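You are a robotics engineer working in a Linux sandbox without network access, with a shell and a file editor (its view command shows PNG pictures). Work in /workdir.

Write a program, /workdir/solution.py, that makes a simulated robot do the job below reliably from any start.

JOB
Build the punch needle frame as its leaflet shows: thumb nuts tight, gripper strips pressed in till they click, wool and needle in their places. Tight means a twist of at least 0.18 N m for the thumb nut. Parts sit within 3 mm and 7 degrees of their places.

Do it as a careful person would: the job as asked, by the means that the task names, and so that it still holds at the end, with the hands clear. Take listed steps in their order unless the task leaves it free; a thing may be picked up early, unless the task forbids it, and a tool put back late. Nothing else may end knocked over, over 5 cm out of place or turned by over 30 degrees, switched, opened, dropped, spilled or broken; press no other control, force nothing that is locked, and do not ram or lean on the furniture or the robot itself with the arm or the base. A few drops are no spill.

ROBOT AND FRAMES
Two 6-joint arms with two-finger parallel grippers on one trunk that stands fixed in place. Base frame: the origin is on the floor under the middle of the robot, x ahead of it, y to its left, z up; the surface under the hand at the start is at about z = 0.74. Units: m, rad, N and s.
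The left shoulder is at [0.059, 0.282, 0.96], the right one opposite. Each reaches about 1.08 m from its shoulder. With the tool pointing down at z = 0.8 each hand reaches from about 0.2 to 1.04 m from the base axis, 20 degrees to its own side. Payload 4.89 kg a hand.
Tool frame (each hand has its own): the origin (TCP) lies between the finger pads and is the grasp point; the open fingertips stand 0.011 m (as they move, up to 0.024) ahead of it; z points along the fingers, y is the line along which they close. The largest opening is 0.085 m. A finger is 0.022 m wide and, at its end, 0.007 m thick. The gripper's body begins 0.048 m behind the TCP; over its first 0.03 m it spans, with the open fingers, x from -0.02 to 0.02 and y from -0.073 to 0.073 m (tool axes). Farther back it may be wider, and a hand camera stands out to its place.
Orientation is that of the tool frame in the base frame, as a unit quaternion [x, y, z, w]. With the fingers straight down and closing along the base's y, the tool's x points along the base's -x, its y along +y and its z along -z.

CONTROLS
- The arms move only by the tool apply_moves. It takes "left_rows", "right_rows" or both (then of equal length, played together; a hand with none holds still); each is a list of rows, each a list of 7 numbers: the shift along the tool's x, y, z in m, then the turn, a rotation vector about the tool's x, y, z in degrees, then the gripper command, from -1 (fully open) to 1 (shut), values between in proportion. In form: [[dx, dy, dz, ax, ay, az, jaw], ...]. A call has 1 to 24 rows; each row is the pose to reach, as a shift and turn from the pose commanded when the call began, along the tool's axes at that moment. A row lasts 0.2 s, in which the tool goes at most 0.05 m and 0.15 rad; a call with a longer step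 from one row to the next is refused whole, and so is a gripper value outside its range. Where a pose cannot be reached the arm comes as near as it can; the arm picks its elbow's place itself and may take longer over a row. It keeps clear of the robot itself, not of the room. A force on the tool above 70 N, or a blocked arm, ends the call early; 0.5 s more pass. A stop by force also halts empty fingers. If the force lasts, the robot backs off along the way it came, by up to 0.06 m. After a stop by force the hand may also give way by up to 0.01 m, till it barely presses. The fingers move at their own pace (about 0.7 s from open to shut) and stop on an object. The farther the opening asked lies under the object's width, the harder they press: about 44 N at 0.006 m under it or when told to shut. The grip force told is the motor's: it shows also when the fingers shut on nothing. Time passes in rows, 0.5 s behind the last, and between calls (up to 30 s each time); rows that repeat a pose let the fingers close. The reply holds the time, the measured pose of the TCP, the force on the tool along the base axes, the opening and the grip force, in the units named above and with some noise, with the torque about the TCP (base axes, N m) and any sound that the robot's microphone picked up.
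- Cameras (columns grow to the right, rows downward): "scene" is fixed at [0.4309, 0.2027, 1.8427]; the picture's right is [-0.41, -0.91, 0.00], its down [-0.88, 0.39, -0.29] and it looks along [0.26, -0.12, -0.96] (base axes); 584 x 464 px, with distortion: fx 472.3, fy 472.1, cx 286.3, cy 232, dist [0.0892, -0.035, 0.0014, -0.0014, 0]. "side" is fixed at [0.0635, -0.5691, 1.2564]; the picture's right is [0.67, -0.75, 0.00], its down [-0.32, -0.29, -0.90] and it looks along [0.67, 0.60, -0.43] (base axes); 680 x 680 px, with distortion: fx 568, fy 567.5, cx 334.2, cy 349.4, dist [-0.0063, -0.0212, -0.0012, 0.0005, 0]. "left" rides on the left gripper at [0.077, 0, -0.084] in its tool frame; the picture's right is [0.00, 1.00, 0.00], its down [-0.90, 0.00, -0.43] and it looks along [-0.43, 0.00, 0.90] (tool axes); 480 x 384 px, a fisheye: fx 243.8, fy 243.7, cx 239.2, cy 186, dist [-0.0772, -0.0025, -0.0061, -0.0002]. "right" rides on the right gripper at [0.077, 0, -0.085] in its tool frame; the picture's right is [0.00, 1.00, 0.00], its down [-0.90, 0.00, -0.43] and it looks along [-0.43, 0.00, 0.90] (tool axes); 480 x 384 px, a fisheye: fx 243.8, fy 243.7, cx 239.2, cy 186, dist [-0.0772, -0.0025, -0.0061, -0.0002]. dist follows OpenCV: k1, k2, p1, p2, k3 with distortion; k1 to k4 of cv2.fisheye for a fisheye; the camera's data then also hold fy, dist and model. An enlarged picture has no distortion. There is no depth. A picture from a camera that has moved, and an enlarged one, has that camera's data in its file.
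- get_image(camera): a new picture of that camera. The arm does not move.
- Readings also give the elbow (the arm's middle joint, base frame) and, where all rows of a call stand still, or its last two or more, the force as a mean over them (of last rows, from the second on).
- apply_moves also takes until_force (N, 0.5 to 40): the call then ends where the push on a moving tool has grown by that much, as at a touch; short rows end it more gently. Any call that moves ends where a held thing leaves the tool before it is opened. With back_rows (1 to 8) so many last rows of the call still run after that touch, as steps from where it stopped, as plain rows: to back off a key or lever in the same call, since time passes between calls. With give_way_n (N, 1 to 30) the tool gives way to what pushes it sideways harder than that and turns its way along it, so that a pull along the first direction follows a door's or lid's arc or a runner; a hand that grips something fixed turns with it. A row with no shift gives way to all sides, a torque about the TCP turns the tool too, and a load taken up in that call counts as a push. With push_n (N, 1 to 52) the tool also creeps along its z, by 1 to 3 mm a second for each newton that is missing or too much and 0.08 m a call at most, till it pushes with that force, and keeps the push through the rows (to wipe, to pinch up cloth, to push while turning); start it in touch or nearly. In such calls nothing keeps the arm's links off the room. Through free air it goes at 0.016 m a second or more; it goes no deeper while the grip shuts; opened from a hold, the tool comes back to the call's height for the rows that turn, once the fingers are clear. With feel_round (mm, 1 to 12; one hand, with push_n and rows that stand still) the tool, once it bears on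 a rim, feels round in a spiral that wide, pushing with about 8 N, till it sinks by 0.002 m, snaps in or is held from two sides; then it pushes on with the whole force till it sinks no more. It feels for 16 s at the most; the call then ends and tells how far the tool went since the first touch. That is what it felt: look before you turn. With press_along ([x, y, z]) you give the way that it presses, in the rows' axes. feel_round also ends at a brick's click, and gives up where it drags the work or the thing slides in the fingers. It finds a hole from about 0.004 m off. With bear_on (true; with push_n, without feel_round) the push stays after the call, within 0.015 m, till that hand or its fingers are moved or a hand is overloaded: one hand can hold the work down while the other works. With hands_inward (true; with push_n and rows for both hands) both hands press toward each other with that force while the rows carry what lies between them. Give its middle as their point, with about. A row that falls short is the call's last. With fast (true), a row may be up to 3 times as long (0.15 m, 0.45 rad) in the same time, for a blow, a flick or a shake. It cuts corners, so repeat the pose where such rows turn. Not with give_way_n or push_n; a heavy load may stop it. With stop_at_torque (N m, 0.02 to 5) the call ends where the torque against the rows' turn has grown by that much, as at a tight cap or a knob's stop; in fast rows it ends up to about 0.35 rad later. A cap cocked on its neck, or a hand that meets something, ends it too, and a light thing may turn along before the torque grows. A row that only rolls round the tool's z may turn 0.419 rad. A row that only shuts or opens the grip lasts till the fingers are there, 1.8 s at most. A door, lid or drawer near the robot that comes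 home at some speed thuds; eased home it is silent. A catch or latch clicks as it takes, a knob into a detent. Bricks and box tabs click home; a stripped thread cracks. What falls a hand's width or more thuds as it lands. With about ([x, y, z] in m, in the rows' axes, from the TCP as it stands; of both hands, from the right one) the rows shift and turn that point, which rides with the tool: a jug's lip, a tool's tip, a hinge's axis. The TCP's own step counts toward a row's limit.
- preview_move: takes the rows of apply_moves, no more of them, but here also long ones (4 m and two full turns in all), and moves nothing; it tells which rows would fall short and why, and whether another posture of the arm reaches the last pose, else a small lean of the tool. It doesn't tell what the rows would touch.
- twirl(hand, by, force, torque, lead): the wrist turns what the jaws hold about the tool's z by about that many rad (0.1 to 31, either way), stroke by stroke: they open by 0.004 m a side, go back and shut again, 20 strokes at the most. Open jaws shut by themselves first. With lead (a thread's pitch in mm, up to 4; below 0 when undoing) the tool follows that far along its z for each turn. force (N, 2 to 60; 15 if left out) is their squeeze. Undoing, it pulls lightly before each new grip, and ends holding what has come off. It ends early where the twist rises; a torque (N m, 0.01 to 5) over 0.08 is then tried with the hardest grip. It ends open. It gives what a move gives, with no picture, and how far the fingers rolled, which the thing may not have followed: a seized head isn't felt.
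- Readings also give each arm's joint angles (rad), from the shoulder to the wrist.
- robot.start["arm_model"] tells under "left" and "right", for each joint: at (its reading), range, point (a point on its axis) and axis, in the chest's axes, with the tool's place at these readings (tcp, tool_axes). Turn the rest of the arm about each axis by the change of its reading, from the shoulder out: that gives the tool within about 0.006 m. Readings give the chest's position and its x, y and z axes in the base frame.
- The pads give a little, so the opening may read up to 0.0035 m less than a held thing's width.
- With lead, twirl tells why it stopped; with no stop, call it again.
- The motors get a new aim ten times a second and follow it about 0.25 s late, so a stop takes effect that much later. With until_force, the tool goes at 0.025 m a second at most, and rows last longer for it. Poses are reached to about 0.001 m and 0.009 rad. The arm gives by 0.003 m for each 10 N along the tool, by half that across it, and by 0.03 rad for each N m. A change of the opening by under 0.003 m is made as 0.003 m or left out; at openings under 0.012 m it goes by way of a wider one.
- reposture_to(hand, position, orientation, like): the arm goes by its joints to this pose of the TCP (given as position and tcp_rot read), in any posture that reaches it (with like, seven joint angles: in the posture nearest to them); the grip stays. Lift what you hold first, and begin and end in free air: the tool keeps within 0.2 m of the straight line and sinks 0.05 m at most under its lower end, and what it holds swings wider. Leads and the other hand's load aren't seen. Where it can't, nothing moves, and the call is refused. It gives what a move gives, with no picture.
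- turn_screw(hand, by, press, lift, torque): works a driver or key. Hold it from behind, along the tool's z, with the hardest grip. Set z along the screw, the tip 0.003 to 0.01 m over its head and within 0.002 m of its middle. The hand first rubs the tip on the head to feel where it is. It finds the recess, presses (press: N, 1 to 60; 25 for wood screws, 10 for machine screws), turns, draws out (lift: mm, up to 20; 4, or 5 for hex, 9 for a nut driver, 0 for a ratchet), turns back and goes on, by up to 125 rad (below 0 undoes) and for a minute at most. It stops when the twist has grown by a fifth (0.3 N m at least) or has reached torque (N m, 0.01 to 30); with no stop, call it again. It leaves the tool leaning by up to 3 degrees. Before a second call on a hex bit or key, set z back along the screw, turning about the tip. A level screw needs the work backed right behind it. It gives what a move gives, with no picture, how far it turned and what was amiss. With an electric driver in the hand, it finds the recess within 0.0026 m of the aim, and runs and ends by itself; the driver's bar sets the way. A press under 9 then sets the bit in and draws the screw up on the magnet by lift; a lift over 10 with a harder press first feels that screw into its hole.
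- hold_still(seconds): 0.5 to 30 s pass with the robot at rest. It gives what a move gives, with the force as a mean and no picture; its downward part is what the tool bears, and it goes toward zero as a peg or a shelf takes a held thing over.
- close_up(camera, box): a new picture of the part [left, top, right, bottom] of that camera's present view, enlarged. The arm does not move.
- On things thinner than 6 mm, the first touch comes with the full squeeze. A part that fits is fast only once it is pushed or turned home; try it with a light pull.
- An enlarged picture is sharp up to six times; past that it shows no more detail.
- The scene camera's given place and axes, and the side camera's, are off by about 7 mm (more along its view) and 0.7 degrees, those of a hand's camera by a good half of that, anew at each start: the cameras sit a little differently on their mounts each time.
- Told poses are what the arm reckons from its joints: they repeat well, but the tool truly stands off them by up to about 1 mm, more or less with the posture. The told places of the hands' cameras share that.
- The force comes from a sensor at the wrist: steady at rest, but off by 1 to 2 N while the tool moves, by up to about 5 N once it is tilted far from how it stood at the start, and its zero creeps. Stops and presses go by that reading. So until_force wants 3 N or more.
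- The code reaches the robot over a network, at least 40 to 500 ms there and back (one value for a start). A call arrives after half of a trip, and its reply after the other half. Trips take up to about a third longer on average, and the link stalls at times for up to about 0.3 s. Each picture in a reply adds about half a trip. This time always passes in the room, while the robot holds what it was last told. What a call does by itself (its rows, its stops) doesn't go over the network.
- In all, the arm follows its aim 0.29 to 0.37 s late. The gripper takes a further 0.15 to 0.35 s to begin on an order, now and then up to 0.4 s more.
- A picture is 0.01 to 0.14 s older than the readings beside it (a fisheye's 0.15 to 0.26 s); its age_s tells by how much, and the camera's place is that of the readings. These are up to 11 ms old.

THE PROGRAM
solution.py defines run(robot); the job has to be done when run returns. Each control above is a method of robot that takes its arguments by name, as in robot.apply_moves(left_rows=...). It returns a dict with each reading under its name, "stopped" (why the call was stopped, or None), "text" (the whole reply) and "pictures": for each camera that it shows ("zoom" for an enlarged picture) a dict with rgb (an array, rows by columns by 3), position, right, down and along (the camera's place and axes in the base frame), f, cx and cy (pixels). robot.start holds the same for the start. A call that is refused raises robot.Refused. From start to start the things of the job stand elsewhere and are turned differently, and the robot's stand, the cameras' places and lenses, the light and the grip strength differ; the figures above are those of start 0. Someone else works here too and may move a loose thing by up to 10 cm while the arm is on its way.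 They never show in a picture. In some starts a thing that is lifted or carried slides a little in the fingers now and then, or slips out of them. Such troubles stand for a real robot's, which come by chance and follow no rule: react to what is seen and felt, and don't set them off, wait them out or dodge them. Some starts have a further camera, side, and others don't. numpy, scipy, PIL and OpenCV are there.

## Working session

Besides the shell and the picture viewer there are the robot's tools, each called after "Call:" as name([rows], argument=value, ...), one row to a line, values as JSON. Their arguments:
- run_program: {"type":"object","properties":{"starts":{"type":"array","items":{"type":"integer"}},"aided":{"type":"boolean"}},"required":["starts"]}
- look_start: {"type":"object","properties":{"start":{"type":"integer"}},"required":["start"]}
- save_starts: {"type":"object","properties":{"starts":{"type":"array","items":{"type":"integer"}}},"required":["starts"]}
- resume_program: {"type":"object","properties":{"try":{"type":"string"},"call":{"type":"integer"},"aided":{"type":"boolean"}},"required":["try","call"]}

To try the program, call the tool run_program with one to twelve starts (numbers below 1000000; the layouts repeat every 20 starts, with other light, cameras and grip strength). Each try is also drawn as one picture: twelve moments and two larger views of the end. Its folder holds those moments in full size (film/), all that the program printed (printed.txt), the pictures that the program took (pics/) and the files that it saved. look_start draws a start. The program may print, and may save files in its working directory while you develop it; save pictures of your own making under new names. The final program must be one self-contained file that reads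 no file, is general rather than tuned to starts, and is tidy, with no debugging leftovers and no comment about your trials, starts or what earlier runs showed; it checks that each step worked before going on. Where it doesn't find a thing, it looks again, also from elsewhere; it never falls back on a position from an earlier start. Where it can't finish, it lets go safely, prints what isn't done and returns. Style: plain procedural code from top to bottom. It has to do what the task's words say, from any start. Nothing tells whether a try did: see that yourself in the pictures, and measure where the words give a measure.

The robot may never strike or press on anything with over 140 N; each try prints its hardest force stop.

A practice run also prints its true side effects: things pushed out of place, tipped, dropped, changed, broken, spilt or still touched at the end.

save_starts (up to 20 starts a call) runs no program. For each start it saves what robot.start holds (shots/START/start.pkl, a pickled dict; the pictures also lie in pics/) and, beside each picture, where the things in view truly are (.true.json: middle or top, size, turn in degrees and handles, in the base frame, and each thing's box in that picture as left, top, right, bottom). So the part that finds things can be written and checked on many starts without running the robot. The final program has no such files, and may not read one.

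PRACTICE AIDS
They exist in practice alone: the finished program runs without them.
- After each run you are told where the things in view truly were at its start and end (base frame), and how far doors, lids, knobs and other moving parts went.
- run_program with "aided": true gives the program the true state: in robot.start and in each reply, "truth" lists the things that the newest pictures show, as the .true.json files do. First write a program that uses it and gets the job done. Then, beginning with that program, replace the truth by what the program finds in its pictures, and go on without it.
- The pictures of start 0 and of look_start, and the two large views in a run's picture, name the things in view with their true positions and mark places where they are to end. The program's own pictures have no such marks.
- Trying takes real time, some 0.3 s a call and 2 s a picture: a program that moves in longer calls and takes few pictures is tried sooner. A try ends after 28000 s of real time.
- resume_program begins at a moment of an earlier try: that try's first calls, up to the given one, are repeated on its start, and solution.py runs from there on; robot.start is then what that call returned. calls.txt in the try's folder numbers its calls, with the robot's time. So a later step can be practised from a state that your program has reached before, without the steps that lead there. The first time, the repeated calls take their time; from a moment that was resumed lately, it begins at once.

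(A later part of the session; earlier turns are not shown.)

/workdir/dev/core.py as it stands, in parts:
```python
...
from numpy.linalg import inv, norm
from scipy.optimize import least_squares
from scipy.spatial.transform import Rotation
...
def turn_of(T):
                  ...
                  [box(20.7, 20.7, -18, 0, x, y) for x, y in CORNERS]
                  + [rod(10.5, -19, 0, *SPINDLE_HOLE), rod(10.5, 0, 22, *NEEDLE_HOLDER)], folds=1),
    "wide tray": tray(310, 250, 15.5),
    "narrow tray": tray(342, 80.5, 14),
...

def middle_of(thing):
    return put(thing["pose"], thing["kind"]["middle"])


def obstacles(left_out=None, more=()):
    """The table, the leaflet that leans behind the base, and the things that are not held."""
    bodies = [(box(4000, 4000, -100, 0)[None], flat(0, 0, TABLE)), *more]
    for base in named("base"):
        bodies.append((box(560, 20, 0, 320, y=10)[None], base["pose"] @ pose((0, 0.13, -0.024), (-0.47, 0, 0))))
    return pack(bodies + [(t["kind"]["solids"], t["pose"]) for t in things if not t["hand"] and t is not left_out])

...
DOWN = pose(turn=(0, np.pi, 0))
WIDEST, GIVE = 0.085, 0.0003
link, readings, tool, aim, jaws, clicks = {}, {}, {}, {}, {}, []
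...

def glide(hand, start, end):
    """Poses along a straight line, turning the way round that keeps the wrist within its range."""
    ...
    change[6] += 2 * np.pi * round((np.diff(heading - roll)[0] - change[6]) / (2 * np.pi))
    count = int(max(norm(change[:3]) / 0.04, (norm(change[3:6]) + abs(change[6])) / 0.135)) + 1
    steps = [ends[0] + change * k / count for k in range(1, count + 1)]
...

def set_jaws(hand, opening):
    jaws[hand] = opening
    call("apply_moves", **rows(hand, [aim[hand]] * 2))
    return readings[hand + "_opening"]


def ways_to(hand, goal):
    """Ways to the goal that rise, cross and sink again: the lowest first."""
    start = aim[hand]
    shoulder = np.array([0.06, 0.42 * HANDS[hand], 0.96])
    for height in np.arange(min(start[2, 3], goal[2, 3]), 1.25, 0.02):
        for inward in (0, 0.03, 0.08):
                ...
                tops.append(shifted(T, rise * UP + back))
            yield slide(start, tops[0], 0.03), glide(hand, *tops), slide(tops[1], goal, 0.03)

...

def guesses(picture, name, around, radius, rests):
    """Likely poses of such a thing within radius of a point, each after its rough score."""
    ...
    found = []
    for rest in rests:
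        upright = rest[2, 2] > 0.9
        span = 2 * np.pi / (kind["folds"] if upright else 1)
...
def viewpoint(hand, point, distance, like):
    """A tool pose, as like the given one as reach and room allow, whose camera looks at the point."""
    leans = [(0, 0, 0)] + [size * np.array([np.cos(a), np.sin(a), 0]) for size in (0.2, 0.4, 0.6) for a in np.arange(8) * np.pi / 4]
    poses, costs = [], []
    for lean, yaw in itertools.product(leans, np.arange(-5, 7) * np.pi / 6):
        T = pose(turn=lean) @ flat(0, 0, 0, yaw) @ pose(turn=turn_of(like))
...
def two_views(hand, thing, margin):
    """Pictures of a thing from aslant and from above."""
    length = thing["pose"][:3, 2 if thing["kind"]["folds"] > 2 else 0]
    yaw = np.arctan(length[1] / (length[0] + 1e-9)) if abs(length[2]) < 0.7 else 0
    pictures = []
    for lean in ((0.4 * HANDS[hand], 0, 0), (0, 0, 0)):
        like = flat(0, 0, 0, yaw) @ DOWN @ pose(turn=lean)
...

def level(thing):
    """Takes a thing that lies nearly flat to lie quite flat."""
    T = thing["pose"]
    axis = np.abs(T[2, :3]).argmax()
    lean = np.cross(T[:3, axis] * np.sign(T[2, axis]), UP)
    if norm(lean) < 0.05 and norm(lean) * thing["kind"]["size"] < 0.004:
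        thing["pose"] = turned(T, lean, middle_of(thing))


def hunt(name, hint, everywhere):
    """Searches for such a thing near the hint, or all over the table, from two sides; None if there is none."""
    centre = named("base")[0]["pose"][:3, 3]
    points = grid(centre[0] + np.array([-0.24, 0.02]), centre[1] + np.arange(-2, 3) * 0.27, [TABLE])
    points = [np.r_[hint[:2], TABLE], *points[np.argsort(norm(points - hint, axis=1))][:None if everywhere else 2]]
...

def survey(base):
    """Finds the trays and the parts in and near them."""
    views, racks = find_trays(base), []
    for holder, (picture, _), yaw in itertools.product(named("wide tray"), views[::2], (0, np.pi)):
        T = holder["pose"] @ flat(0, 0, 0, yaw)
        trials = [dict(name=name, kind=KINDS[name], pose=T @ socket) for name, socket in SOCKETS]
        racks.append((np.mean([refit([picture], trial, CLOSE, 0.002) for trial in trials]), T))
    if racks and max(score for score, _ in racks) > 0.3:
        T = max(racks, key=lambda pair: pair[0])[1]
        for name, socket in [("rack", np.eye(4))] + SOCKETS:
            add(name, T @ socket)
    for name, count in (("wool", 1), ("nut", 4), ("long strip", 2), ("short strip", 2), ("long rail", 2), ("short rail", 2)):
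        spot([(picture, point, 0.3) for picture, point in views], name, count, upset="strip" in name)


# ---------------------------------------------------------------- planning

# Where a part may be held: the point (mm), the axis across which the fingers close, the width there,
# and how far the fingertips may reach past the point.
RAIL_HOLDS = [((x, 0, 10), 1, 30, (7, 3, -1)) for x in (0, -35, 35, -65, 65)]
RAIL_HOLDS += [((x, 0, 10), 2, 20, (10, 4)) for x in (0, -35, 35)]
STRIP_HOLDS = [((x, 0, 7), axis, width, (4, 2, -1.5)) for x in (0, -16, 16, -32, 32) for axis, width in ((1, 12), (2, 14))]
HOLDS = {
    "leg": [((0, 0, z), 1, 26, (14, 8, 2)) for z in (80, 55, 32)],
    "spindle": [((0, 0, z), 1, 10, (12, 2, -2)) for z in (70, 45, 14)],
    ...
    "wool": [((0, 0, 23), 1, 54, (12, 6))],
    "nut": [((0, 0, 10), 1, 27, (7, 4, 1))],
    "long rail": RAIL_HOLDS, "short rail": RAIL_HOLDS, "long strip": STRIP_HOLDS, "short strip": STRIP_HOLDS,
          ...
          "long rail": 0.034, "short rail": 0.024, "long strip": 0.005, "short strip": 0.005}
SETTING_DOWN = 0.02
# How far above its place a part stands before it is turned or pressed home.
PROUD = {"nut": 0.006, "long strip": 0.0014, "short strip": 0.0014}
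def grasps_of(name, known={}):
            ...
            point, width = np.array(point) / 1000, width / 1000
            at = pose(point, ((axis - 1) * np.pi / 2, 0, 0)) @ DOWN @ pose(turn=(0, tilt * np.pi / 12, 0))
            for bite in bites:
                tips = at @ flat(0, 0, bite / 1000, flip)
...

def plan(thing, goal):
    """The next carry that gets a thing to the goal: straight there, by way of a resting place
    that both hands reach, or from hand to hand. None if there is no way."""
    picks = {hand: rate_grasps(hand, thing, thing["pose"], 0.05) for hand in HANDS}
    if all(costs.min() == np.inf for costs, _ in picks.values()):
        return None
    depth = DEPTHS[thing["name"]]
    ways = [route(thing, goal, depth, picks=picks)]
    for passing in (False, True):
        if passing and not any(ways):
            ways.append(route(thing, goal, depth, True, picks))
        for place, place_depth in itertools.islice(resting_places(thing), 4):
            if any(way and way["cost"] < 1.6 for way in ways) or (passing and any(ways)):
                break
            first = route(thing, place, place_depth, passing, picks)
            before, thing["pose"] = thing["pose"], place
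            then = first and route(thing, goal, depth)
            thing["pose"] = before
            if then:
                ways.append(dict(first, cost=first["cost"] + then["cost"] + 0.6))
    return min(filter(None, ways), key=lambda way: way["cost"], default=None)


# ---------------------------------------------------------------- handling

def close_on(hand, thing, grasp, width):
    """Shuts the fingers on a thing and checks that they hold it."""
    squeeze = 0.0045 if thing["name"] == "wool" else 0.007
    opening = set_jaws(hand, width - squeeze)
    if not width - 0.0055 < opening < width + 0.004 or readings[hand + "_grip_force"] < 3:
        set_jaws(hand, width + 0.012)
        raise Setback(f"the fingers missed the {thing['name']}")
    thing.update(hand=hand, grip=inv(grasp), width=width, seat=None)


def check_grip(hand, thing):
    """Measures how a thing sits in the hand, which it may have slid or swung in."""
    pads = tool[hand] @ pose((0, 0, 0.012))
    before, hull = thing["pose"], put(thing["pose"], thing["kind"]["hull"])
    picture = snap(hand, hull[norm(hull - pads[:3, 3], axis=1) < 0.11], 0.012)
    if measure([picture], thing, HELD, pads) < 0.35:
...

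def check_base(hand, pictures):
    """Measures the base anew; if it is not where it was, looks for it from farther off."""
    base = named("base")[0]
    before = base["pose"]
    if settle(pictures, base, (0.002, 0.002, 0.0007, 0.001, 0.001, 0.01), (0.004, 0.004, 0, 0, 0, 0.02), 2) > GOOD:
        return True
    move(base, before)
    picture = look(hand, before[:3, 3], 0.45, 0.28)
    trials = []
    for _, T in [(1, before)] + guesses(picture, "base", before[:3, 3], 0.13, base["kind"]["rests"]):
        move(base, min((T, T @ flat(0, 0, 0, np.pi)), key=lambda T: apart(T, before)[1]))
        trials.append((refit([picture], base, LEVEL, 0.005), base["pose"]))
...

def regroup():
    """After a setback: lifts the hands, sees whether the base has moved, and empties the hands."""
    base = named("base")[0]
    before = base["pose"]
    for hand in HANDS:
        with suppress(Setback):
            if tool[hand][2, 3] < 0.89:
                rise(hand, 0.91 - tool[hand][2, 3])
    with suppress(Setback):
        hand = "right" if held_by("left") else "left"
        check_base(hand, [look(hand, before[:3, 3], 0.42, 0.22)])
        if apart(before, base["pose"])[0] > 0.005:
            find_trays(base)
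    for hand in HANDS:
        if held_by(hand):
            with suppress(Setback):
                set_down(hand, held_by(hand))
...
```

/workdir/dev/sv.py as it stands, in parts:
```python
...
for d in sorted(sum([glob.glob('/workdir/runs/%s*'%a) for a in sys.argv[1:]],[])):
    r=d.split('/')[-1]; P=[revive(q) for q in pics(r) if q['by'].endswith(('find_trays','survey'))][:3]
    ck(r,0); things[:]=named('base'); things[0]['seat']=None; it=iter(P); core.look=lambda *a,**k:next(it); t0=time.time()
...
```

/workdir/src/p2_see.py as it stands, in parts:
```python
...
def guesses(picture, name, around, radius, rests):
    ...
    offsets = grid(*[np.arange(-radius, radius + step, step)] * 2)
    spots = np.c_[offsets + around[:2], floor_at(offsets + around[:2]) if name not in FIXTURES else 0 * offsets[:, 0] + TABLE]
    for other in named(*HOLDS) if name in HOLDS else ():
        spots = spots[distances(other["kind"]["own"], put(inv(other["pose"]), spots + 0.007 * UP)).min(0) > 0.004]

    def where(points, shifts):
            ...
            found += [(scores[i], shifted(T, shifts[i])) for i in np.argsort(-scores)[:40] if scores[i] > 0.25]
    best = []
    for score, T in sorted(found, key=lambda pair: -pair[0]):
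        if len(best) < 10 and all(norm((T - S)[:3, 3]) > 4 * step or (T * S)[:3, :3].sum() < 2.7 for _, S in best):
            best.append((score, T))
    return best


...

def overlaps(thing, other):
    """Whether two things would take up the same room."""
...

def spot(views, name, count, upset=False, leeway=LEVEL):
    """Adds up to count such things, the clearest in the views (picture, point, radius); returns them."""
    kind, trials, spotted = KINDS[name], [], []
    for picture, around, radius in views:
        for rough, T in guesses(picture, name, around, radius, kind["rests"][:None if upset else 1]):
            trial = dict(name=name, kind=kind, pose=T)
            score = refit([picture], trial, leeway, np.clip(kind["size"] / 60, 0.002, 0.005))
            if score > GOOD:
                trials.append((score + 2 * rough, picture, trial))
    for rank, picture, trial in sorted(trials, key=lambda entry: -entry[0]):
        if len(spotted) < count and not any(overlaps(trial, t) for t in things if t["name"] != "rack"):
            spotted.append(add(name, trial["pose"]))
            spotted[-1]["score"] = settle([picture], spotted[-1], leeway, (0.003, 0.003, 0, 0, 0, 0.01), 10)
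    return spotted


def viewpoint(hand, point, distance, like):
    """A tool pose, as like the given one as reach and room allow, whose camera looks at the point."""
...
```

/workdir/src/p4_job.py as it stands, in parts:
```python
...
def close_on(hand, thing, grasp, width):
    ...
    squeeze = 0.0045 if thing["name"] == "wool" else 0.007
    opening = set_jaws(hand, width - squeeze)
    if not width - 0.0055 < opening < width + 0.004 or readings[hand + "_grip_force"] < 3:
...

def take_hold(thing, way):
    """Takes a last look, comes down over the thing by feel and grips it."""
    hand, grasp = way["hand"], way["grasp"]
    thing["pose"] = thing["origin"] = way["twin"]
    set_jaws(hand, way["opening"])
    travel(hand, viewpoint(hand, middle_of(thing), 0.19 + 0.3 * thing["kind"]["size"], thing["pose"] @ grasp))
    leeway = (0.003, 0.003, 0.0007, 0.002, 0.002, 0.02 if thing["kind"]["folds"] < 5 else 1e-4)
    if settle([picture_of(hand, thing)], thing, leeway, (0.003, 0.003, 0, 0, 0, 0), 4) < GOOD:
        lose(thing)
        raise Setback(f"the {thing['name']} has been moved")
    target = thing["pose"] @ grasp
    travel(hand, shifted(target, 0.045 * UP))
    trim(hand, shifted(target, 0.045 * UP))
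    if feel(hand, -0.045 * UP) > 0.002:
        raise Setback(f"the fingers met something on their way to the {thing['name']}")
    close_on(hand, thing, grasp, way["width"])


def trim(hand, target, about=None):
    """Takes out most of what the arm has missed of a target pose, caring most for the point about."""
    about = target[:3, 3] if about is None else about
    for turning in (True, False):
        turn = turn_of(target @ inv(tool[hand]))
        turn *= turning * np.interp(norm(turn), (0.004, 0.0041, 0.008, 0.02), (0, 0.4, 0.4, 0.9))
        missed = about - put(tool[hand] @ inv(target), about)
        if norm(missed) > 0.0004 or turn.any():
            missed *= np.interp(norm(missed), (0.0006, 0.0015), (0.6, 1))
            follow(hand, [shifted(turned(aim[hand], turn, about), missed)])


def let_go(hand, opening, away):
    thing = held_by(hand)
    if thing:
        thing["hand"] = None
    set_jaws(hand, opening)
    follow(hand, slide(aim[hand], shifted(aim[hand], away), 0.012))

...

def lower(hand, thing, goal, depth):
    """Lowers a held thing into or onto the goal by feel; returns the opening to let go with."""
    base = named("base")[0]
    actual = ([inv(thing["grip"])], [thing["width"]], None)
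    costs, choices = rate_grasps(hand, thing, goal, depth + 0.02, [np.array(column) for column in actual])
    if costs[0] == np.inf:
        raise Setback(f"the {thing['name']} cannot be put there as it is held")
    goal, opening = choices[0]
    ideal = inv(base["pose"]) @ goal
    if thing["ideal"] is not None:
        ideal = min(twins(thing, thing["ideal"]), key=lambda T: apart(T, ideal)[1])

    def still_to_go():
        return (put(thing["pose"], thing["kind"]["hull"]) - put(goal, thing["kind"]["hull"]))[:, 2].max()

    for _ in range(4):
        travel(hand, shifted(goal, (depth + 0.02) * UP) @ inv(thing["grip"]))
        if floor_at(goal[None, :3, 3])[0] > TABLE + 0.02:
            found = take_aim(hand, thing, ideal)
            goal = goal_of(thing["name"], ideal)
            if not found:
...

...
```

View /tmp/s.png

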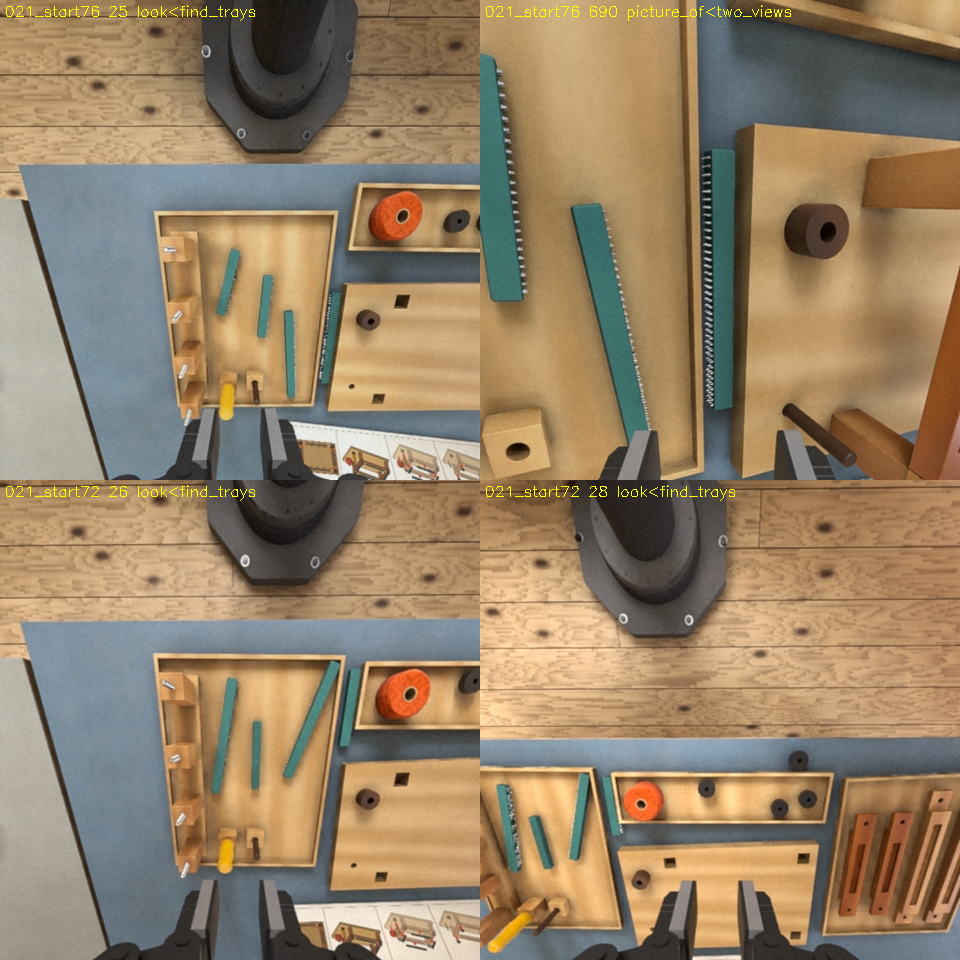

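```bash
cd /workdir && cat dev/util.py | head -40; python3 - <<'E'
import json,glob
for k in range(20):
    f=glob.glob('shots/%d/**/*scene.true.json'%k,recursive=True)[0]; d=json.load(open(f))
    L=d if isinstance(d,list) else d.get('things',d)
    b=[t for t in L if 'base' in t['name']]
    print(k,[ (t.get('middle'),t.get('turn')) for t in b])
E
grep -n "fit examine nut" runs/021_start60/log.txt | cut -c1-160 | head -20; cat runs/021_start73/printed.txt; grep -n "fit examine nut" runs/021_start73/log.txt | cut -c1-160 | tail -4
```

```text
import pickle,json,glob,time,sys
sys.path.insert(0,'/workdir/dev')
from core import *
import core
np.set_printoptions(precision=3,suppress=True,linewidth=190)
def load(d):
    D=pickle.load(open(d+'/geo.pkl','rb')); mount.update(D['mount']); wood.update(D['wood']); things.clear()
    for p in D['LOG']: p.update(maps={},smooth=cv2.GaussianBlur(p['rgb'].astype(np.float32),(0,0),.7))
    return D
def truth(k):
    out={}
    for f in glob.glob(f'/workdir/shots/{k%20}/pics/*.true.json'):
        d=json.load(open(f))
        for t in (d if isinstance(d,list) else d['things']): out[(t['name'],tuple(t['centre']))]=t
    N={'frame base':'base','frame leg':'leg','wool spindle':'spindle','rug wool cake':'wool','rug needle':'needle','thumb nut':'nut'}
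    R=[]
    for t in out.values():
        n=N.get(t['name'],t['name']); R.append((n,flat(*t['centre'][:2],0.764 if n=='base' else t['foot_top_z'][0],np.radians(t['yaw']))))
    return R
def draw(p,ts,sc=1):
    im=cv2.resize(p['rgb'],None,fx=sc,fy=sc,interpolation=cv2.INTER_CUBIC).copy(); im[cv2.resize(p['free'],None,fx=sc,fy=sc,interpolation=0)==0]//=2
    for t in ts:
        S=inv(eye_of(p))@t['pose']; e=outline(t['kind'],inv(S)[:3,3])[:,:3]
        if things: e=e[unhidden(p,screens(p,t),S,e)]
        for u,v in (pixels(p,put(S,e))+.5)*sc-.5:
            if abs(u)+abs(v)<1e4: cv2.circle(im,(int(u*16),int(v*16)),7,(0,255,0),-1,cv2.LINE_AA,4)
    return im
def sheet(ims,cols,name='/workdir/pics/a.png'):
    ims=list(ims)
    while len(ims)%cols: ims.append(ims[0]*0)
    cv2.imwrite(name,np.vstack([np.hstack(ims[i:i+cols]) for i in range(0,len(ims),cols)])[:,:,::-1])
0 [(None, None)]
1 [(None, None)]
2 [(None, None)]
3 [(None, None)]
4 [(None, None)]
5 [(None, None)]
6 [(None, None)]
7 [(None, None)]
8 [(None, None)]
9 [(None, None)]
10 [(None, None)]
11 [(None, None)]
12 [(None, None)]
13 [(None, None)]
14 [(None, None)]
15 [(None, None)]
16 [(None, None)]
17 [(None, None)]
18 [(None, None)]
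19 [(None, None)]
197:[308]     fit examine nut 0.91 d [ 0.5  0.6 -0.4] [0 0 0] at [622.9 197.2 745.6] 
208:[324]     fit examine nut 0.93 d [ 0.5 -0.2 -0.4] [0 0 0] at [637.2 106.2 745.5] 
241:[399]     fit examine nut 0.90 d [ 0.8  0.1 -0.3] [0 0 0] at [612.1  23.9 745.7] 
283:[477]     fit examine nut 0.93 d [ 0.4 -0.2 -0. ] [0 0 0] at [560.3 100.3 740. ] 
315:[548]     fit examine nut 0.00 d [0. 0. 0.] [0 0 0] at [623.2 197.3 745.4] 
316:[548]     fit examine nut 0.00 d [0. 0. 0.] [0 0 0] at [623.2 197.3 745.4] 
317:[554]     fit examine nut 0.95 d [ 0.9 -0.2 -1. ] [0 0 0] at [609.8 143.2 744.9] 
330:[575]     fit examine nut 0.42 d [ 0.7  0.6 -0.1] [0 0 0] at [625.5  73.7 745.7] 
331:[575]     fit examine nut 0.68 d [ 1.5  0.8 -4.8] [ 55 -32  92] at [626.6  74.3 741. ] 
375:[673]     fit examine nut 0.69 d [ 0.2  1.  -2.1] [0 0 0] at [716.5 -26.2 856. ] 
376:[673]     fit examine nut 0.73 d [ 0.4  0.3 -1.5] [20 -1  0] at [716.9 -25.7 854.6] 
409:[762]     fit examine nut 0.67 d [ 0.2  0.3 -0.6] [0 0 0] at [715.9 -24.9 855.4] 
410:[762]     fit examine nut 0.70 d [ 0.   0.1 -0.3] [21 10 11] at [715.9 -24.6 855.1] 
443:[850]     fit examine nut 0.79 d [ 0.6 -0.6 -0.7] [0 0 0] at [716.2 -25.7 854.8] 
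476:[938]     fit examine nut 0.73 d [1.5 0.4 0. ] [0 0 0] at [716.3 -24.1 854.8] 
477:[938]     fit examine nut 0.73 d [ 0. -0.  0.] [-5 -1  6] at [716.4 -24.1 854.8] 
[208] Setback: the long rail has slipped out.
[306] Setback: the short rail has slipped out.
[365] Setback: the nut does not draw tight.
[383] Setback: there is no way to take the nut.
[390] Setback: there is no way to take the nut.
[628] Setback: there is no way to take the nut.
[635] Setback: there is no way to take the nut.
[642] Setback: there is no way to take the nut.
[645] LEFT ['nut']
[645] DONE 12 2662s
328:[550]     fit examine nut 0.93 d [ 2.2  0.9 -0. ] [0 0 0] at [609.6 222.1 745.9] 
360:[628]     fit examine nut 0.76 d [ 0.3 -0.  -0.2] [0 0 0] at [912.2 394.2 739. ] 
366:[635]     fit examine nut 0.80 d [-0.2 -0.2  0. ] [0 0 0] at [912. 394. 739.] 
372:[642]     fit examine nut 0.77 d [ 0.2  0.1 -0.5] [0 0 0] at [912.2 394.2 738.5] 
```

```bash
cd /workdir && cp -r src src_ctx5 && python3 - <<'E'
import sys; sys.path.insert(0,'dev')
from ed import *
# ---- shapes
sub('from scipy.optimize import least_squares','from scipy.optimize import least_squares, linprog')
sub('''                  + [rod(10.5, -19, 0, *SPINDLE_HOLE), rod(10.5, 0, 22, *NEEDLE_HOLDER)], folds=1),''',
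'''                  + [rod(10.5, -19, 0, *SPINDLE_HOLE), rod(10.5, 0, 22, *NEEDLE_HOLDER)],
                  tint=((0, 0, -0.1), (0.22, 0.25, 0.9)), folds=1),''')
redef('floor_at','''
def is_over(fixture, points):
    slab = fixture["kind"]["solids"][0]
    return (np.abs(put(inv(fixture["pose"]), points)[..., :2]) < slab[3:5]).all(-1)


def floor_at(points):
    """The height of the table, tray floor or base under each point."""
    heights = np.full(len(points), TABLE)
    for fixture in named(*FIXTURES):
        heights[is_over(fixture, np.c_[points[:, :2], heights])] = TABLE + 2 * fixture["kind"]["solids"][0, 5]
    return heights


def come_to_rest(kind, T):
    """The pose of a thing that is laid, as at T, on whatever low things there are."""
    points, middle = put(T, np.vstack([kind["hull"], kind["edges"][::2, :3]])), put(T, kind["middle"])
    packed, ground = near(obstacles(), middle, kind["size"]), floor_at(points)
    for height in TABLE + np.arange(0.008, 0.05, 0.002):
        ground[distances(packed, np.c_[points[:, :2], 0 * ground + height]).min(0) < 0] = height + 0.001
    arms = np.c_[0 * ground + 1, (points - middle)[:, :2]]
    lift, dx, dy = linprog([1, 0, 0], -arms, points[:, 2] - ground, bounds=[(-1, 1), (-0.5, 0.5), (-0.5, 0.5)]).x
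    return shifted(turned(T, (dy, -dx, 0), middle), lift * UP)


def sunk_in(thing, other):
    """How much of a thing would lie inside another."""
    points = put(inv(other["pose"]) @ thing["pose"], thing["kind"]["core"])
    return (distances(other["kind"]["own"], points).min(0) < 0).mean()


def has_room(thing):
    """Whether a thing can be where it seems to be, beside the things that are known."""
    in_socket = thing["pose"][2, 2] > 0.9 and thing["name"] in dict(SOCKETS)
    return all(max(sunk_in(thing, t), sunk_in(t, thing)) < 0.2 for t in things
               if t is not thing and not (in_socket and t["name"] == "rack"))
''')
redef('overlaps','')
# ---- guesses
sub('''    for other in named(*HOLDS) if name in HOLDS else ():
        spots = spots[distances(other["kind"]["own"], put(inv(other["pose"]), spots + 0.007 * UP)).min(0) > 0.004]
''','')
sub('''    best = []
    for score, T in sorted(found, key=lambda pair: -pair[0]):
        if len(best) < 10 and all(norm((T - S)[:3, 3]) > 4 * step or (T * S)[:3, :3].sum() < 2.7 for _, S in best):
            best.append((score, T))
    return best
''','''    best, tried = [], []
    for score, T in sorted(found, key=lambda pair: -pair[0]):
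        if len(best) < 10 and all(norm((T - S)[:3, 3]) > 4 * step or (T * S)[:3, :3].sum() < 2.7 for S in tried):
            tried.append(T)
            if all(sunk_in(dict(kind=kind, pose=T), other) < 0.35 for other in named(*HOLDS)):
                best.append((score, T))
    return best


def upset_guesses(picture, name, around, radius):
    """As guesses, for a thing that may lie on any side, and across other things."""
    kind, eye = KINDS[name], eye_of(picture)[:3, 3]
    for score, T in guesses(picture, name, around, radius, kind["rests"]):
        yield score, T
        rested, middle = come_to_rest(kind, T), put(T, kind["middle"])
        lift = (put(rested, kind["middle"]) - middle)[2]
        if lift > 0.002:
            nearer = (eye - middle) * lift / (eye - middle)[2]
            yield score, come_to_rest(kind, shifted(T, nearer * [1, 1, 0]))
            yield score, shifted(rested, nearer * [1, 1, 0])
''')
redef('spot','''
def spot(views, name, count, upset=False, leeway=LEVEL):
    """Adds up to count such things, the clearest in the views (picture, point, radius); returns them."""
    kind, trials, spotted = KINDS[name], [], []
    for view in views:
        for rough, T in upset_guesses(view[0], name, *view[1:]) if upset else guesses(view[0], name, *view[1:], kind["rests"][:1]):
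            trial = dict(name=name, kind=kind, pose=T)
            score = refit(view[:1], trial, leeway if lies_flat(T) else UNSURE, np.clip(kind["size"] / 60, 0.002, 0.005))
            if score > GOOD:
                trials.append((score + 2 * rough, view[0], trial))
    for _, picture, trial in sorted(trials, key=lambda entry: -entry[0]):
        if len(spotted) < count and has_room(trial):
            spotted.append(add(name, trial["pose"]))
            scatter = max(0.003, kind["size"] / 30)
            spotted[-1]["score"] = settle([picture], spotted[-1], leeway, (scatter, scatter, 0, 0, 0, 0.01), 20)
    return spotted
''')
E
sed -n '/^def settle/,/^def coarse/p' src/p2_see.py | head -5
```

```text
def settle(pictures, thing, leeway, scatter, tries, frame=None):
    """Refits a thing, and until the fit is clear does so again from poses scattered around; keeps the best."""
    frame = pose(middle_of(thing)) if frame is None else frame
    start, chance = thing["pose"], np.random.default_rng(0)
    best = (-1, 0.0, start)
```

```bash
cd /workdir && python3 - <<'E'
import sys; sys.path.insert(0,'dev')
from ed import *
sub('TABLE + np.arange(0.008, 0.05, 0.002)','TABLE + np.arange(0.007, 0.05, 0.002)')
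redef('spot','''
def lies_flat(T):
    return np.abs(T[2, :3]).max() > 0.9999


def spot(views, name, count, upset=False, leeway=LEVEL):
    """Adds up to count such things, the clearest in the views (picture, point, radius); returns them."""
    kind, trials, spotted = KINDS[name], [], []
    for picture, around, radius in views:
        likely = upset_guesses(picture, name, around, radius) if upset else guesses(picture, name, around, radius)
        for rough, T in likely:
            trial = dict(name=name, kind=kind, pose=T)
            score = refit([picture], trial, leeway if lies_flat(T) else UNSURE, np.clip(kind["size"] / 60, 0.002, 0.005))
            if score > GOOD:
                trials.append((score + 2 * rough, picture, trial))
    for _, picture, trial in sorted(trials, key=lambda entry: -entry[0]):
        if len(spotted) < count and has_room(trial):
            spotted.append(add(name, trial["pose"]))
            scatter = max(0.003, kind["size"] / 30)
            spotted[-1]["score"] = settle([picture], spotted[-1], leeway, (scatter, scatter, 0, 0, 0, 0.01), 20)
    return spotted


def relocate(picture, fixture):
    """Finds a fixture again that may have been moved; it keeps its pose unless it clearly was."""
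    before, trials = fixture["pose"], []
    for _, T in [(1, before)] + guesses(picture, fixture["name"], before[:3, 3], 0.13):
        T = flat(*T[:2, 3], before[2, 3], turn_of(T)[2])
        fixture["pose"] = min((T, T @ flat(0, 0, 0, np.pi)), key=lambda T: apart(T, before)[1])
        trials.append((refit([picture], fixture, LEVEL, 0.005) + 0.03 * (not trials), fixture["pose"]))
    fixture["pose"] = max(trials, key=lambda pair: pair[0])[1]
    score = settle([picture], fixture, LEVEL, (0.01, 0.01, 0, 0, 0, 0.01), 20)
    off, askew = apart(fixture["pose"], before)
    move(fixture, fixture["pose"] if score > GOOD and (off > 0.003 or askew > 0.015) else before)
''')
sub('def guesses(picture, name, around, radius, rests):','def guesses(picture, name, around, radius, upset=False):')
sub('    for rest in rests:\n        upright','    for rest in kind["rests"][:None if upset else 1]:\n        upright')
sub('guesses(picture, name, around, radius, kind["rests"]):','guesses(picture, name, around, radius, True):')
redef('examine','''
def reconsider(pictures, thing, score):
    """Tries whether a thing lies upside down or, if its fit is not clear, otherwise than was thought."""
    rivals = [turned(thing["pose"], np.pi * thing["pose"][:3, 0], middle_of(thing))] * (thing["name"] == "nut")
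    forget(thing)
    if score < CLEAR:
        rivals += [T for _, T in upset_guesses(pictures[-1], thing["name"], middle_of(thing), 0.04)]
    trials = [dict(thing, pose=T) for T in rivals]
    trials = [(refit(pictures, trial, UNSURE, 0.004), trial) for trial in trials]
    things.append(thing)
    for better, trial in sorted(trials, key=lambda pair: -pair[0]):
        before, thing["pose"] = thing["pose"], trial["pose"]
        if better > max(score + 0.03, GOOD) and has_room(thing):
            return measure(pictures, thing)
        thing["pose"] = before
    return score


def examine(thing):
    """Measures a loose thing from two sides; forgets it, and returns None, if the pictures do not bear it out."""
    for _ in range(2):
        expected = middle_of(thing)
        try:
            pictures = two_views(nearer_hand(expected), thing, 0.03)
        except Setback:
            return forget(thing)
        score = reconsider(pictures, thing, measure(pictures, thing))
        if score < GOOD or norm(middle_of(thing) - expected) < 0.012:
            break
    if "strip" in thing["name"]:
        find_pins(pictures, thing)
        score = measure(pictures, thing)
    if score < GOOD:
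        return forget(thing)
    level(thing)
    return thing
''')
redef('level','''
def level(thing):
    """Takes a thing that lies nearly flat, and nearly on a floor or in its socket, to do so exactly."""
    T, middle = thing["pose"], middle_of(thing)
    axis = np.abs(T[2, :3]).argmax()
    lean = np.cross(T[:3, axis] * np.sign(T[2, axis]), UP)
    if norm(lean) < 0.05 and norm(lean) * thing["kind"]["size"] < 0.004:
        thing["pose"] = turned(T, lean, middle)
        sockets = [(rack["pose"] @ socket)[:3, 3] for rack in named("rack") for name, socket in SOCKETS if name == thing["name"]]
        support = max([*floor_at(middle[None])] + [z for *xy, z in sockets if norm(middle[:2] - xy) < 0.01])
        gap = put(thing["pose"], thing["kind"]["hull"])[:, 2].min() - support
        thing["pose"] = shifted(thing["pose"], -gap * UP * (abs(gap) < 0.0035))
''')
redef('find_trays','''
def check_trays():
    """Looks whether a tray has been moved; what is in it has then moved with it."""
    for holder in named("wide tray", "narrow tray"):
        before = holder["pose"]
        contents = [t for t in named("rack", *HOLDS) if not t["hand"] and is_over(holder, middle_of(t))]
        with suppress(Setback):
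            relocate(look(nearer_hand(before[:3, 3]), before[:3, 3], 0.45, 0.28), holder)
        for thing in contents:
            thing["pose"] = holder["pose"] @ inv(before) @ thing["pose"]
''')
redef('survey','''
def survey(base):
    """Finds the trays around the base, and the parts in and near them."""
    views, racks = [], []
    for hand, x, y, name in (("right", -0.06, -0.33, "wide tray"), ("right", -0.2, 0, "narrow tray"),
                             ("left", -0.05, 0.36, "wide tray")):
        point = np.r_[base["pose"][:2, 3] + [x, y], TABLE]
        for yaw in (0, 1.5):
            views.append((look(hand, point, 0.45, 0.26, flat(0, 0, 0, yaw) @ DOWN), point, 0.3))
            found = spot([(views[-1][0], point, 0.14)], name, 1)
            if found:
                found[0]["pose"] = flat(*found[0]["pose"][:2, 3], TABLE, turn_of(found[0]["pose"])[2])
                break
    for holder, (picture, _, _), yaw in itertools.product(named("wide tray"), views, (0, np.pi)):
        T = holder["pose"] @ flat(0, 0, 0, yaw)
        trials = [dict(name=name, kind=KINDS[name], pose=T @ socket) for name, socket in SOCKETS]
        racks.append((np.mean([refit([picture], trial, CLOSE, 0.002) for trial in trials]), T))
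    if racks and max(score for score, _ in racks) > 0.3:
        T = max(racks, key=lambda pair: pair[0])[1]
        for name, socket in [("rack", np.eye(4))] + SOCKETS:
            add(name, T @ socket)
    for name, count in (("wool", 1), ("nut", 4), ("long strip", 2), ("short strip", 2), ("long rail", 2), ("short rail", 2)):
        spot(views, name, count, upset="strip" in name)
''')
redef('check_base','''
def check_base(hand, pictures):
    """Measures the base anew; if it is not where it was, looks for it from farther off."""
    base = named("base")[0]
    before = base["pose"] = flat(*base["pose"][:2, 3], TABLE + 0.024, turn_of(base["pose"])[2])
    if settle(pictures, base, (0.002, 0.002, 0.0007, 0.001, 0.001, 0.01), (0.004, 0.004, 0, 0, 0, 0.02), 2) > GOOD:
        return True
    move(base, before)
    relocate(look(hand, before[:3, 3], 0.45, 0.28), base)
    return False
''')
redef('regroup','''
def regroup():
    """After a setback: lifts the hands, sees whether the base or a tray has moved, and empties the hands."""
    for hand in HANDS:
        with suppress(Setback):
            if tool[hand][2, 3] < 0.89:
                rise(hand, 0.91 - tool[hand][2, 3])
    with suppress(Setback):
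        hand = "right" if held_by("left") else "left"
        check_base(hand, [look(hand, named("base")[0]["pose"][:3, 3], 0.42, 0.22)])
    check_trays()
    for hand in HANDS:
        if held_by(hand):
            with suppress(Setback):
                set_down(hand, held_by(hand))
''')
E
cat dev/sv.py
```

```text
import sys,time; sys.path.insert(0,'/workdir/dev')
from show import *
from util import truth
np.set_printoptions(precision=1,suppress=True,linewidth=200)
for d in sorted(sum([glob.glob('/workdir/runs/%s*'%a) for a in sys.argv[1:]],[])):
    r=d.split('/')[-1]; P=[revive(q) for q in pics(r) if q['by'].endswith(('find_trays','survey'))][:3]
    ck(r,0); things[:]=named('base'); things[0]['seat']=None; it=iter(P); core.look=lambda *a,**k:next(it); t0=time.time()
    survey(things[0]); TR=truth(int(r.split('start')[1]))
    bad=[(n,round(1e3*min([norm(t['pose'][:2,3]-T[:2,3]) for t in named(n)]+[1]))) for n,T in TR if n in KINDS]
    print(r,'%.0fs'%(time.time()-t0),{n:len(named(n)) for n in KINDS if len(named(n))!={'wide tray':2,'leg':4,'nut':4,'long rail':2,'short rail':2,'long strip':2,'short strip':2}.get(n,1)},[b for b in bad if b[1]>4],[(t['name'],round(float(t['score']),2)) for t in things if t.get('score',1)<.72],flush=True)
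```

```bash
cd /workdir && python3 - <<'E'
import sys; sys.path.insert(0,'dev')
from ed import *
sub('''STRIP_HOLDS = [((x, 0, 7), axis, width, (4, 2, -1.5)) for x in (0, -16, 16, -32, 32) for axis, width in ((1, 12), (2, 14))]''',
'''STRIP_HOLDS = [((x, 0, 7), axis, width, (4, 2, -1.5))
               for x in (0, -16, 16, -32, 32, -58, 58) for axis, width in ((1, 12), (2, 14))]''')
sub('''"nut": [((0, 0, 10), 1, 27, (7, 4, 1))],''','''"nut": [((0, 0, 10), axis, 27, (7, 4, 1)) for axis in (1, 0)],''')
sub('''            at = pose(point, ((axis - 1) * np.pi / 2, 0, 0)) @ DOWN @ pose(turn=(0, tilt * np.pi / 12, 0))
''','''            across = ((0, 0, np.pi / 2), (0, 0, 0), (np.pi / 2, 0, 0))[axis]
            at = pose(point, across) @ DOWN @ pose(turn=(0, tilt * np.pi / 12, 0))
''')
redef('resting_places','''
def resting_places(thing, rest=None):
    """Poses, with their depths, where a thing can be put down for a while; mid-table ones first."""
    kind, base, packed = thing["kind"], named("base")[0], obstacles(thing)
    if thing["name"] == "leg" and rest is None:
        for x, y in CORNERS:
            T = base["pose"] @ flat(x / 1000, y / 1000, -0.018)
            if not any(norm((leg["pose"] - T)[:2, 3]) < 0.02 for leg in named("leg")):
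                yield T, DEPTHS["leg"]
    rest = kind["rests"][1 if thing["name"] in ("leg", "spindle", "needle") else 0] if rest is None else rest
    places = []
    framed = any("rail" in t["name"] for t in riders(base))
    for holder in named(*FIXTURES[framed:]):
        slab = holder["kind"]["solids"][0]
        for x, y, yaw in grid(*[np.arange(-3, 4) * half / 3.5 for half in slab[3:5]], (0, np.pi / 2)):
            T = holder["pose"] @ flat(x, y, slab[2] + slab[5], yaw) @ rest
            if (np.abs(put(inv(holder["pose"]) @ T, kind["hull"])[:, :2]) < slab[3:5] - 0.014).all():
                places.append(T)
    balls = np.c_[kind["hull"], 0 * kind["hull"][:, 0]]
    for T in sorted(places, key=lambda T: norm(T[:2, 3] - MID_TABLE)):
        if clearance(packed, shifted(T, 0.02 * UP), balls, 0.018) >= 0.018 and all(
                clearance(pack([(t["kind"]["solids"], t["pose"])]), T, balls, 0.018) >= 0.018
                for t in things if t is not thing and t["name"] not in FIXTURES):
            yield T, SETTING_DOWN
''')
sub('SETTING_DOWN = 0.02\n','SETTING_DOWN, MID_TABLE = 0.02, (0.55, 0.03)\n')
redef('plan','''
def plan(thing, goal):
    """The next carry that gets a thing to the goal: straight there, by way of a resting place
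    that both hands reach, or from hand to hand; failing these, one that brings it nearer. None if there is none."""
    picks = {hand: rate_grasps(hand, thing, thing["pose"], 0.05) for hand in HANDS}
    if all(costs.min() == np.inf for costs, _ in picks.values()):
        return None
    depth = DEPTHS[thing["name"]]
    ways = [route(thing, goal, depth, picks=picks)]
    for passing in (False, True):
        if passing and not any(ways):
            ways.append(route(thing, goal, depth, True, picks))
        for place, place_depth in itertools.islice(resting_places(thing), 4):
            if any(way and way["cost"] < 1.6 for way in ways) or (passing and any(ways)):
                break
            first = route(thing, place, place_depth, passing, picks)
            before, thing["pose"] = thing["pose"], place
            then = first and route(thing, goal, depth)
            thing["pose"] = before
            if then:
                ways.append(dict(first, cost=first["cost"] + then["cost"] + 0.6))
    for rest in thing["kind"]["rests"] * (not any(ways)):
        for place, place_depth in itertools.islice(resting_places(thing, rest), 4):
            if norm(place[:2, 3] - MID_TABLE) < norm(middle_of(thing)[:2] - MID_TABLE) - 0.05:
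                ways.append(route(thing, place, place_depth, picks=picks))
    return min(filter(None, ways), key=lambda way: way["cost"], default=None)


def finger_on(thing, shift):
    """The hand and the tool pose with which shut fingertips can slide a thing by shift; or None."""
    hull, packed, balls = put(thing["pose"], thing["kind"]["hull"]), obstacles(thing), gripper_balls(0)
    length, options = length_of(thing), []
    for hand, along, lean, yaw in itertools.product(HANDS, (0, -0.3, 0.3), LEANS, np.arange(8) * np.pi / 4):
        T = pose(turn=lean) @ flat(0, 0, 0, yaw + np.arctan2(length[1], length[0])) @ DOWN
        point = middle_of(thing) + along * thing["kind"]["size"] * length
        point[2] = hull[norm((hull - point)[:, :2], axis=1) < 0.015, 2].max()
        tips = put(T, shell(gripper(0)[0], 1.0) * [1, 2 * (0 < 1) - 1, 1])
        tips = np.vstack([put(T, shell(block, 1.0)) for block in gripper(0)[:2]])
        T = shifted(T, point - tips[tips[:, 2] < tips[:, 2].min() + 1e-4].mean(0))
        options.append((norm(lean) + abs(along) + 0.1 * (hand != nearer_hand(point)), hand, T))
    for _, hand, T in sorted(options, key=lambda option: option[0]):
        way = np.array([shifted(S, height * UP) for S in [T, *slide(T, shifted(T, shift), 0.012)] for height in (0, 0.04)])
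        spare, roll, _, joints = posture(hand, way)
        if (spare.min() > 0.005 and np.abs(roll).max() < 2.4 and arm_clearance(packed, joints).min() > 0.01
                and all(clearance(packed, S, balls, 0.002) >= 0.002 for S in way)):
            return hand, T
    return None


def plan_slide(thing):
    """For a thing that the fingers cannot get around: the hand, its pose on the thing, and the shift
    that slides it to where they can. None if there is no such way."""
    start, packed = thing["pose"], obstacles(thing)
    balls = np.c_[thing["kind"]["hull"], 0 * thing["kind"]["hull"][:, 0]]
    front = min(put(t["pose"], t["kind"]["hull"])[:, 0].min() for t in named(*FIXTURES))
    axes = np.array([length_of(thing), np.cross(UP, length_of(thing))])
    sizes = (np.array([0, 20, 40, 60, 90, 120]), np.array([0, 3, 6, 9, 20, 40, 70]))
    shifts = grid(*[np.unique([-size, size]) / 1000 for size in sizes]) @ axes
    ways = []
    for shift in sorted(shifts, key=norm)[1:]:
        path, middle = slide(start, shifted(start, shift), 0.005), middle_of(thing) + shift
        if (middle[0] < front or np.ptp(floor_at(np.array([middle, middle - shift])))
                or any(clearance(packed, shifted(T, 0.003 * UP), balls, 0) < -0.0005 for T in path)):
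            continue
        cost = min(rate_grasps(hand, thing, path[-1], 0.05)[0].min() for hand in HANDS)
        finger = cost < np.inf and finger_on(thing, shift)
        if finger:
            ways.append((cost + 3 * norm(shift), (*finger, shift)))
        if len(ways) > 7:
            break
    return min(ways, key=lambda way: way[0])[1] if ways else None
''')
sub('''        tips = put(T, shell(gripper(0)[0], 1.0) * [1, 2 * (0 < 1) - 1, 1])
''','')
# leans, length_of
sub('''    leans = [(0, 0, 0)] + [size * np.array([np.cos(a), np.sin(a), 0]) for size in (0.2, 0.4, 0.6) for a in np.arange(8) * np.pi / 4]
    poses, costs = [], []
    for lean, yaw in itertools.product(leans,''','''    poses, costs = [], []
    for lean, yaw in itertools.product(LEANS,''')
sub('''WIDEST, GIVE =''','''LEANS = [(0, 0, 0)] + [(size * np.cos(a), size * np.sin(a), 0) for size in (0.2, 0.4, 0.6) for a in np.arange(8) * np.pi / 4]
WIDEST, GIVE =''')
redef('middle_of','''
def middle_of(thing):
    return put(thing["pose"], thing["kind"]["middle"])


def length_of(thing):
    """The level direction in which a thing lies; for one that stands, straight ahead."""
    length = thing["pose"][:3, 2 if thing["kind"]["folds"] > 2 else 0]
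    return unit(length * [1, 1, 0] * np.copysign(1, length[0])) if abs(length[2]) < 0.7 else np.array([1.0, 0, 0])
''')
sub('''    length = thing["pose"][:3, 2 if thing["kind"]["folds"] > 2 else 0]
    yaw = np.arctan(length[1] / (length[0] + 1e-9)) if abs(length[2]) < 0.7 else 0
    pictures = []
''','''    yaw, pictures = np.arcsin(length_of(thing)[1]), []
''')
sub('yaw + np.arctan2(length[1], length[0])','yaw + np.arcsin(length[1])')

# ---- arm
redef('set_jaws','''
def set_jaws(hand, opening):
    jaws[hand] = opening
    if call("apply_moves", **rows(hand, [aim[hand]] * 2))["stopped"]:
        aim[hand] = tool[hand]
    return readings[hand + "_opening"]
''')
redef('press','''
def press(hand, force, seconds, shift=(0, 0, 0), **options):
    """Presses straight down with that force, moving by shift meanwhile, then eases off."""
    poses = [shifted(aim[hand], share * np.array(shift)) for share in np.linspace(0, 1, round(seconds * 5))]
    stopped = steer(hand, poses, push_n=force, press_along=(-aim[hand][2, :3]).tolist(), **options)
    bearing = shifted(aim[hand], (tool[hand] - aim[hand])[:3, 3])
    aim[hand] = bearing
    if not stopped:
        aim[hand] = shifted(bearing, -GIVE * readings[hand + "_contact_force"][2] * UP)
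        follow(hand, [bearing])
''')
sub('def glide(hand, start, end):','def glide(hand, start, end, step):')
sub('count = int(max(norm(change[:3]) / 0.04,','count = int(max(norm(change[:3]) / step,')
sub('''    start = aim[hand]
    shoulder = np.array([0.06, 0.42 * HANDS[hand], 0.96])
    for height''','''    start, step = aim[hand], 0.022 if held_by(hand) else 0.04
    shoulder = np.array([0.06, 0.42 * HANDS[hand], 0.96])
    for height''')
sub('yield slide(start, tops[0], 0.03), glide(hand, *tops), slide(tops[1], goal, 0.03)','yield slide(start, tops[0], 0.75 * step), glide(hand, *tops, step), slide(tops[1], goal, 0.75 * step)')

# ---- handling
redef('take_hold','''
def take_hold(thing, way):
    """Takes a last look, comes down over the thing by feel and grips it."""
    hand, grasp = way["hand"], way["grasp"]
    thing["pose"] = thing["origin"] = way["twin"]
    set_jaws(hand, way["opening"])
    travel(hand, viewpoint(hand, middle_of(thing), 0.19 + 0.3 * thing["kind"]["size"], thing["pose"] @ grasp))
    leeway = (0.003, 0.003, 0.0007, 0.002, 0.002, 0.02 if thing["kind"]["folds"] < 5 else 1e-4)
    try:
        if settle([picture_of(hand, thing)], thing, leeway, (0.003, 0.003, 0, 0, 0, 0), 4) < GOOD:
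            raise Setback(f"the {thing['name']} has been moved")
        above = shifted(thing["pose"] @ grasp, 0.045 * UP)
        travel(hand, above)
        trim(hand, above)
        if feel(hand, -0.045 * UP) > 0.002:
            raise Setback(f"the fingers met something on their way to the {thing['name']}")
        close_on(hand, thing, grasp, way["width"])
    except Setback:
        lose(thing)
        raise


def drag(thing):
    """Slides a thing, with the shut fingertips on its top, to where the fingers can get around it."""
    way = plan_slide(thing)
    if not way:
        raise Setback(f"there is no way to take the {thing['name']}")
    hand, on_top, shift = way
    set_jaws(hand, 0)
    travel(hand, shifted(on_top, 0.03 * UP))
    trim(hand, shifted(on_top, 0.03 * UP))
    if 0.001 < feel(hand, -0.036 * UP, 4) < 0.01:
        press(hand, 7, 1.6 + 25 * norm(shift), shift)
        thing["pose"] = shifted(thing["pose"], shift)
    follow(hand, slide(aim[hand], shifted(aim[hand], 0.03 * UP), 0.01))
''')
redef('lower','''
def lower(hand, thing, goal, depth):
    """Lowers a held thing into or onto the goal by feel. Returns the opening to let go with,
    and whether the thing was felt to go all the way."""
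    ideal = inv(named("base")[0]["pose"]) @ goal if thing["ideal"] is None else thing["ideal"]

    def still_to_go():
        return (put(thing["pose"], thing["kind"]["hull"]) - put(goal, thing["kind"]["hull"]))[:, 2].max()

    for aside in (0, 0.002, -0.002, 0.004, -0.004):
        as_held = [np.array([inv(thing["grip"])]), [thing["width"]], None]
        costs, choices = rate_grasps(hand, thing, goal, depth + 0.02, as_held)
        if costs[0] == np.inf:
            raise Setback(f"the {thing['name']} cannot be put there as it is held")
        goal, opening = choices[0]
        ideal = min(twins(thing, ideal), key=lambda T: apart(named("base")[0]["pose"] @ T, goal)[1])
        travel(hand, shifted(goal, (depth + 0.02) * UP) @ inv(thing["grip"]))
        if floor_at(goal[None, :3, 3])[0] > TABLE + 0.02:
            found = take_aim(hand, thing, ideal)
            goal = goal_of(thing["name"], ideal)
            if not found:
                continue
        entry = shifted(goal, (depth + 0.004) * UP + aside * unit(aim[hand][:3, 0] * [1, 1, 0])) @ inv(thing["grip"])
        follow(hand, slide(aim[hand], entry, 0.008))
        trim(hand, entry, goal[:3, 3])
        feel(hand, -(depth + 0.01) * UP)
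        before = np.inf
        while not ("strip" in thing["name"] and clicked(goal)):
            check_grip(hand, thing)
            print("   lower", thing["name"], "short", round(still_to_go() * 1000, 1))
            if not 0.0025 < still_to_go() < before - 0.002:
                break
            before = still_to_go()
            press(hand, 10, 1, feel_round=3)
            feel(hand, -max(still_to_go() + 0.004, 0.001) * UP)
        if still_to_go() < depth / 2 or not rise(hand, depth + 0.012 - (thing["pose"] - goal)[2, 3]):
            return opening, still_to_go() < 0.0025
    raise Setback(f"the {thing['name']} does not go in")
''')
redef('confirm','''
def confirm(hand, thing, ideal, felt):
    """Looks whether a part that was let go sits in its place; more sharply unless it was felt to."""
    pictures = two_views(hand, thing, 0.07)
    if not check_base(hand, pictures):
        raise Setback("the base did not show where it was")
    place = shifted(goal_of(thing["name"], ideal), -PROUD.get(thing["name"], 0) * UP)
    thing["pose"] = place
    score = measure(pictures, thing, LYING[:1 if felt else None])
    off, high, askew = misplacement(thing, ideal)
    print("   confirm", felt, round(float(score), 2), round(off * 1000, 1), round(high * 1000, 1), round(np.degrees(askew), 1))
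    if score < GOOD or off > 0.0045 or high > 0.0026 or askew > 0.1:
        raise Setback(f"the {thing['name']} does not sit in its place")
''')
E
sed -n '/^def carry/,/^def set_down/p;/^def advance/,/^def missing/p' src/p4_job.py | head -5
```

```text
def carry(thing, way):
    """Carries a thing as planned and lowers it; returns the hand and the opening to let go with."""
    take_hold(thing, way)
    if not rise(way["hand"], 0.05):
        let_go(way["hand"], way["opening"], 0.04 * UP)
```

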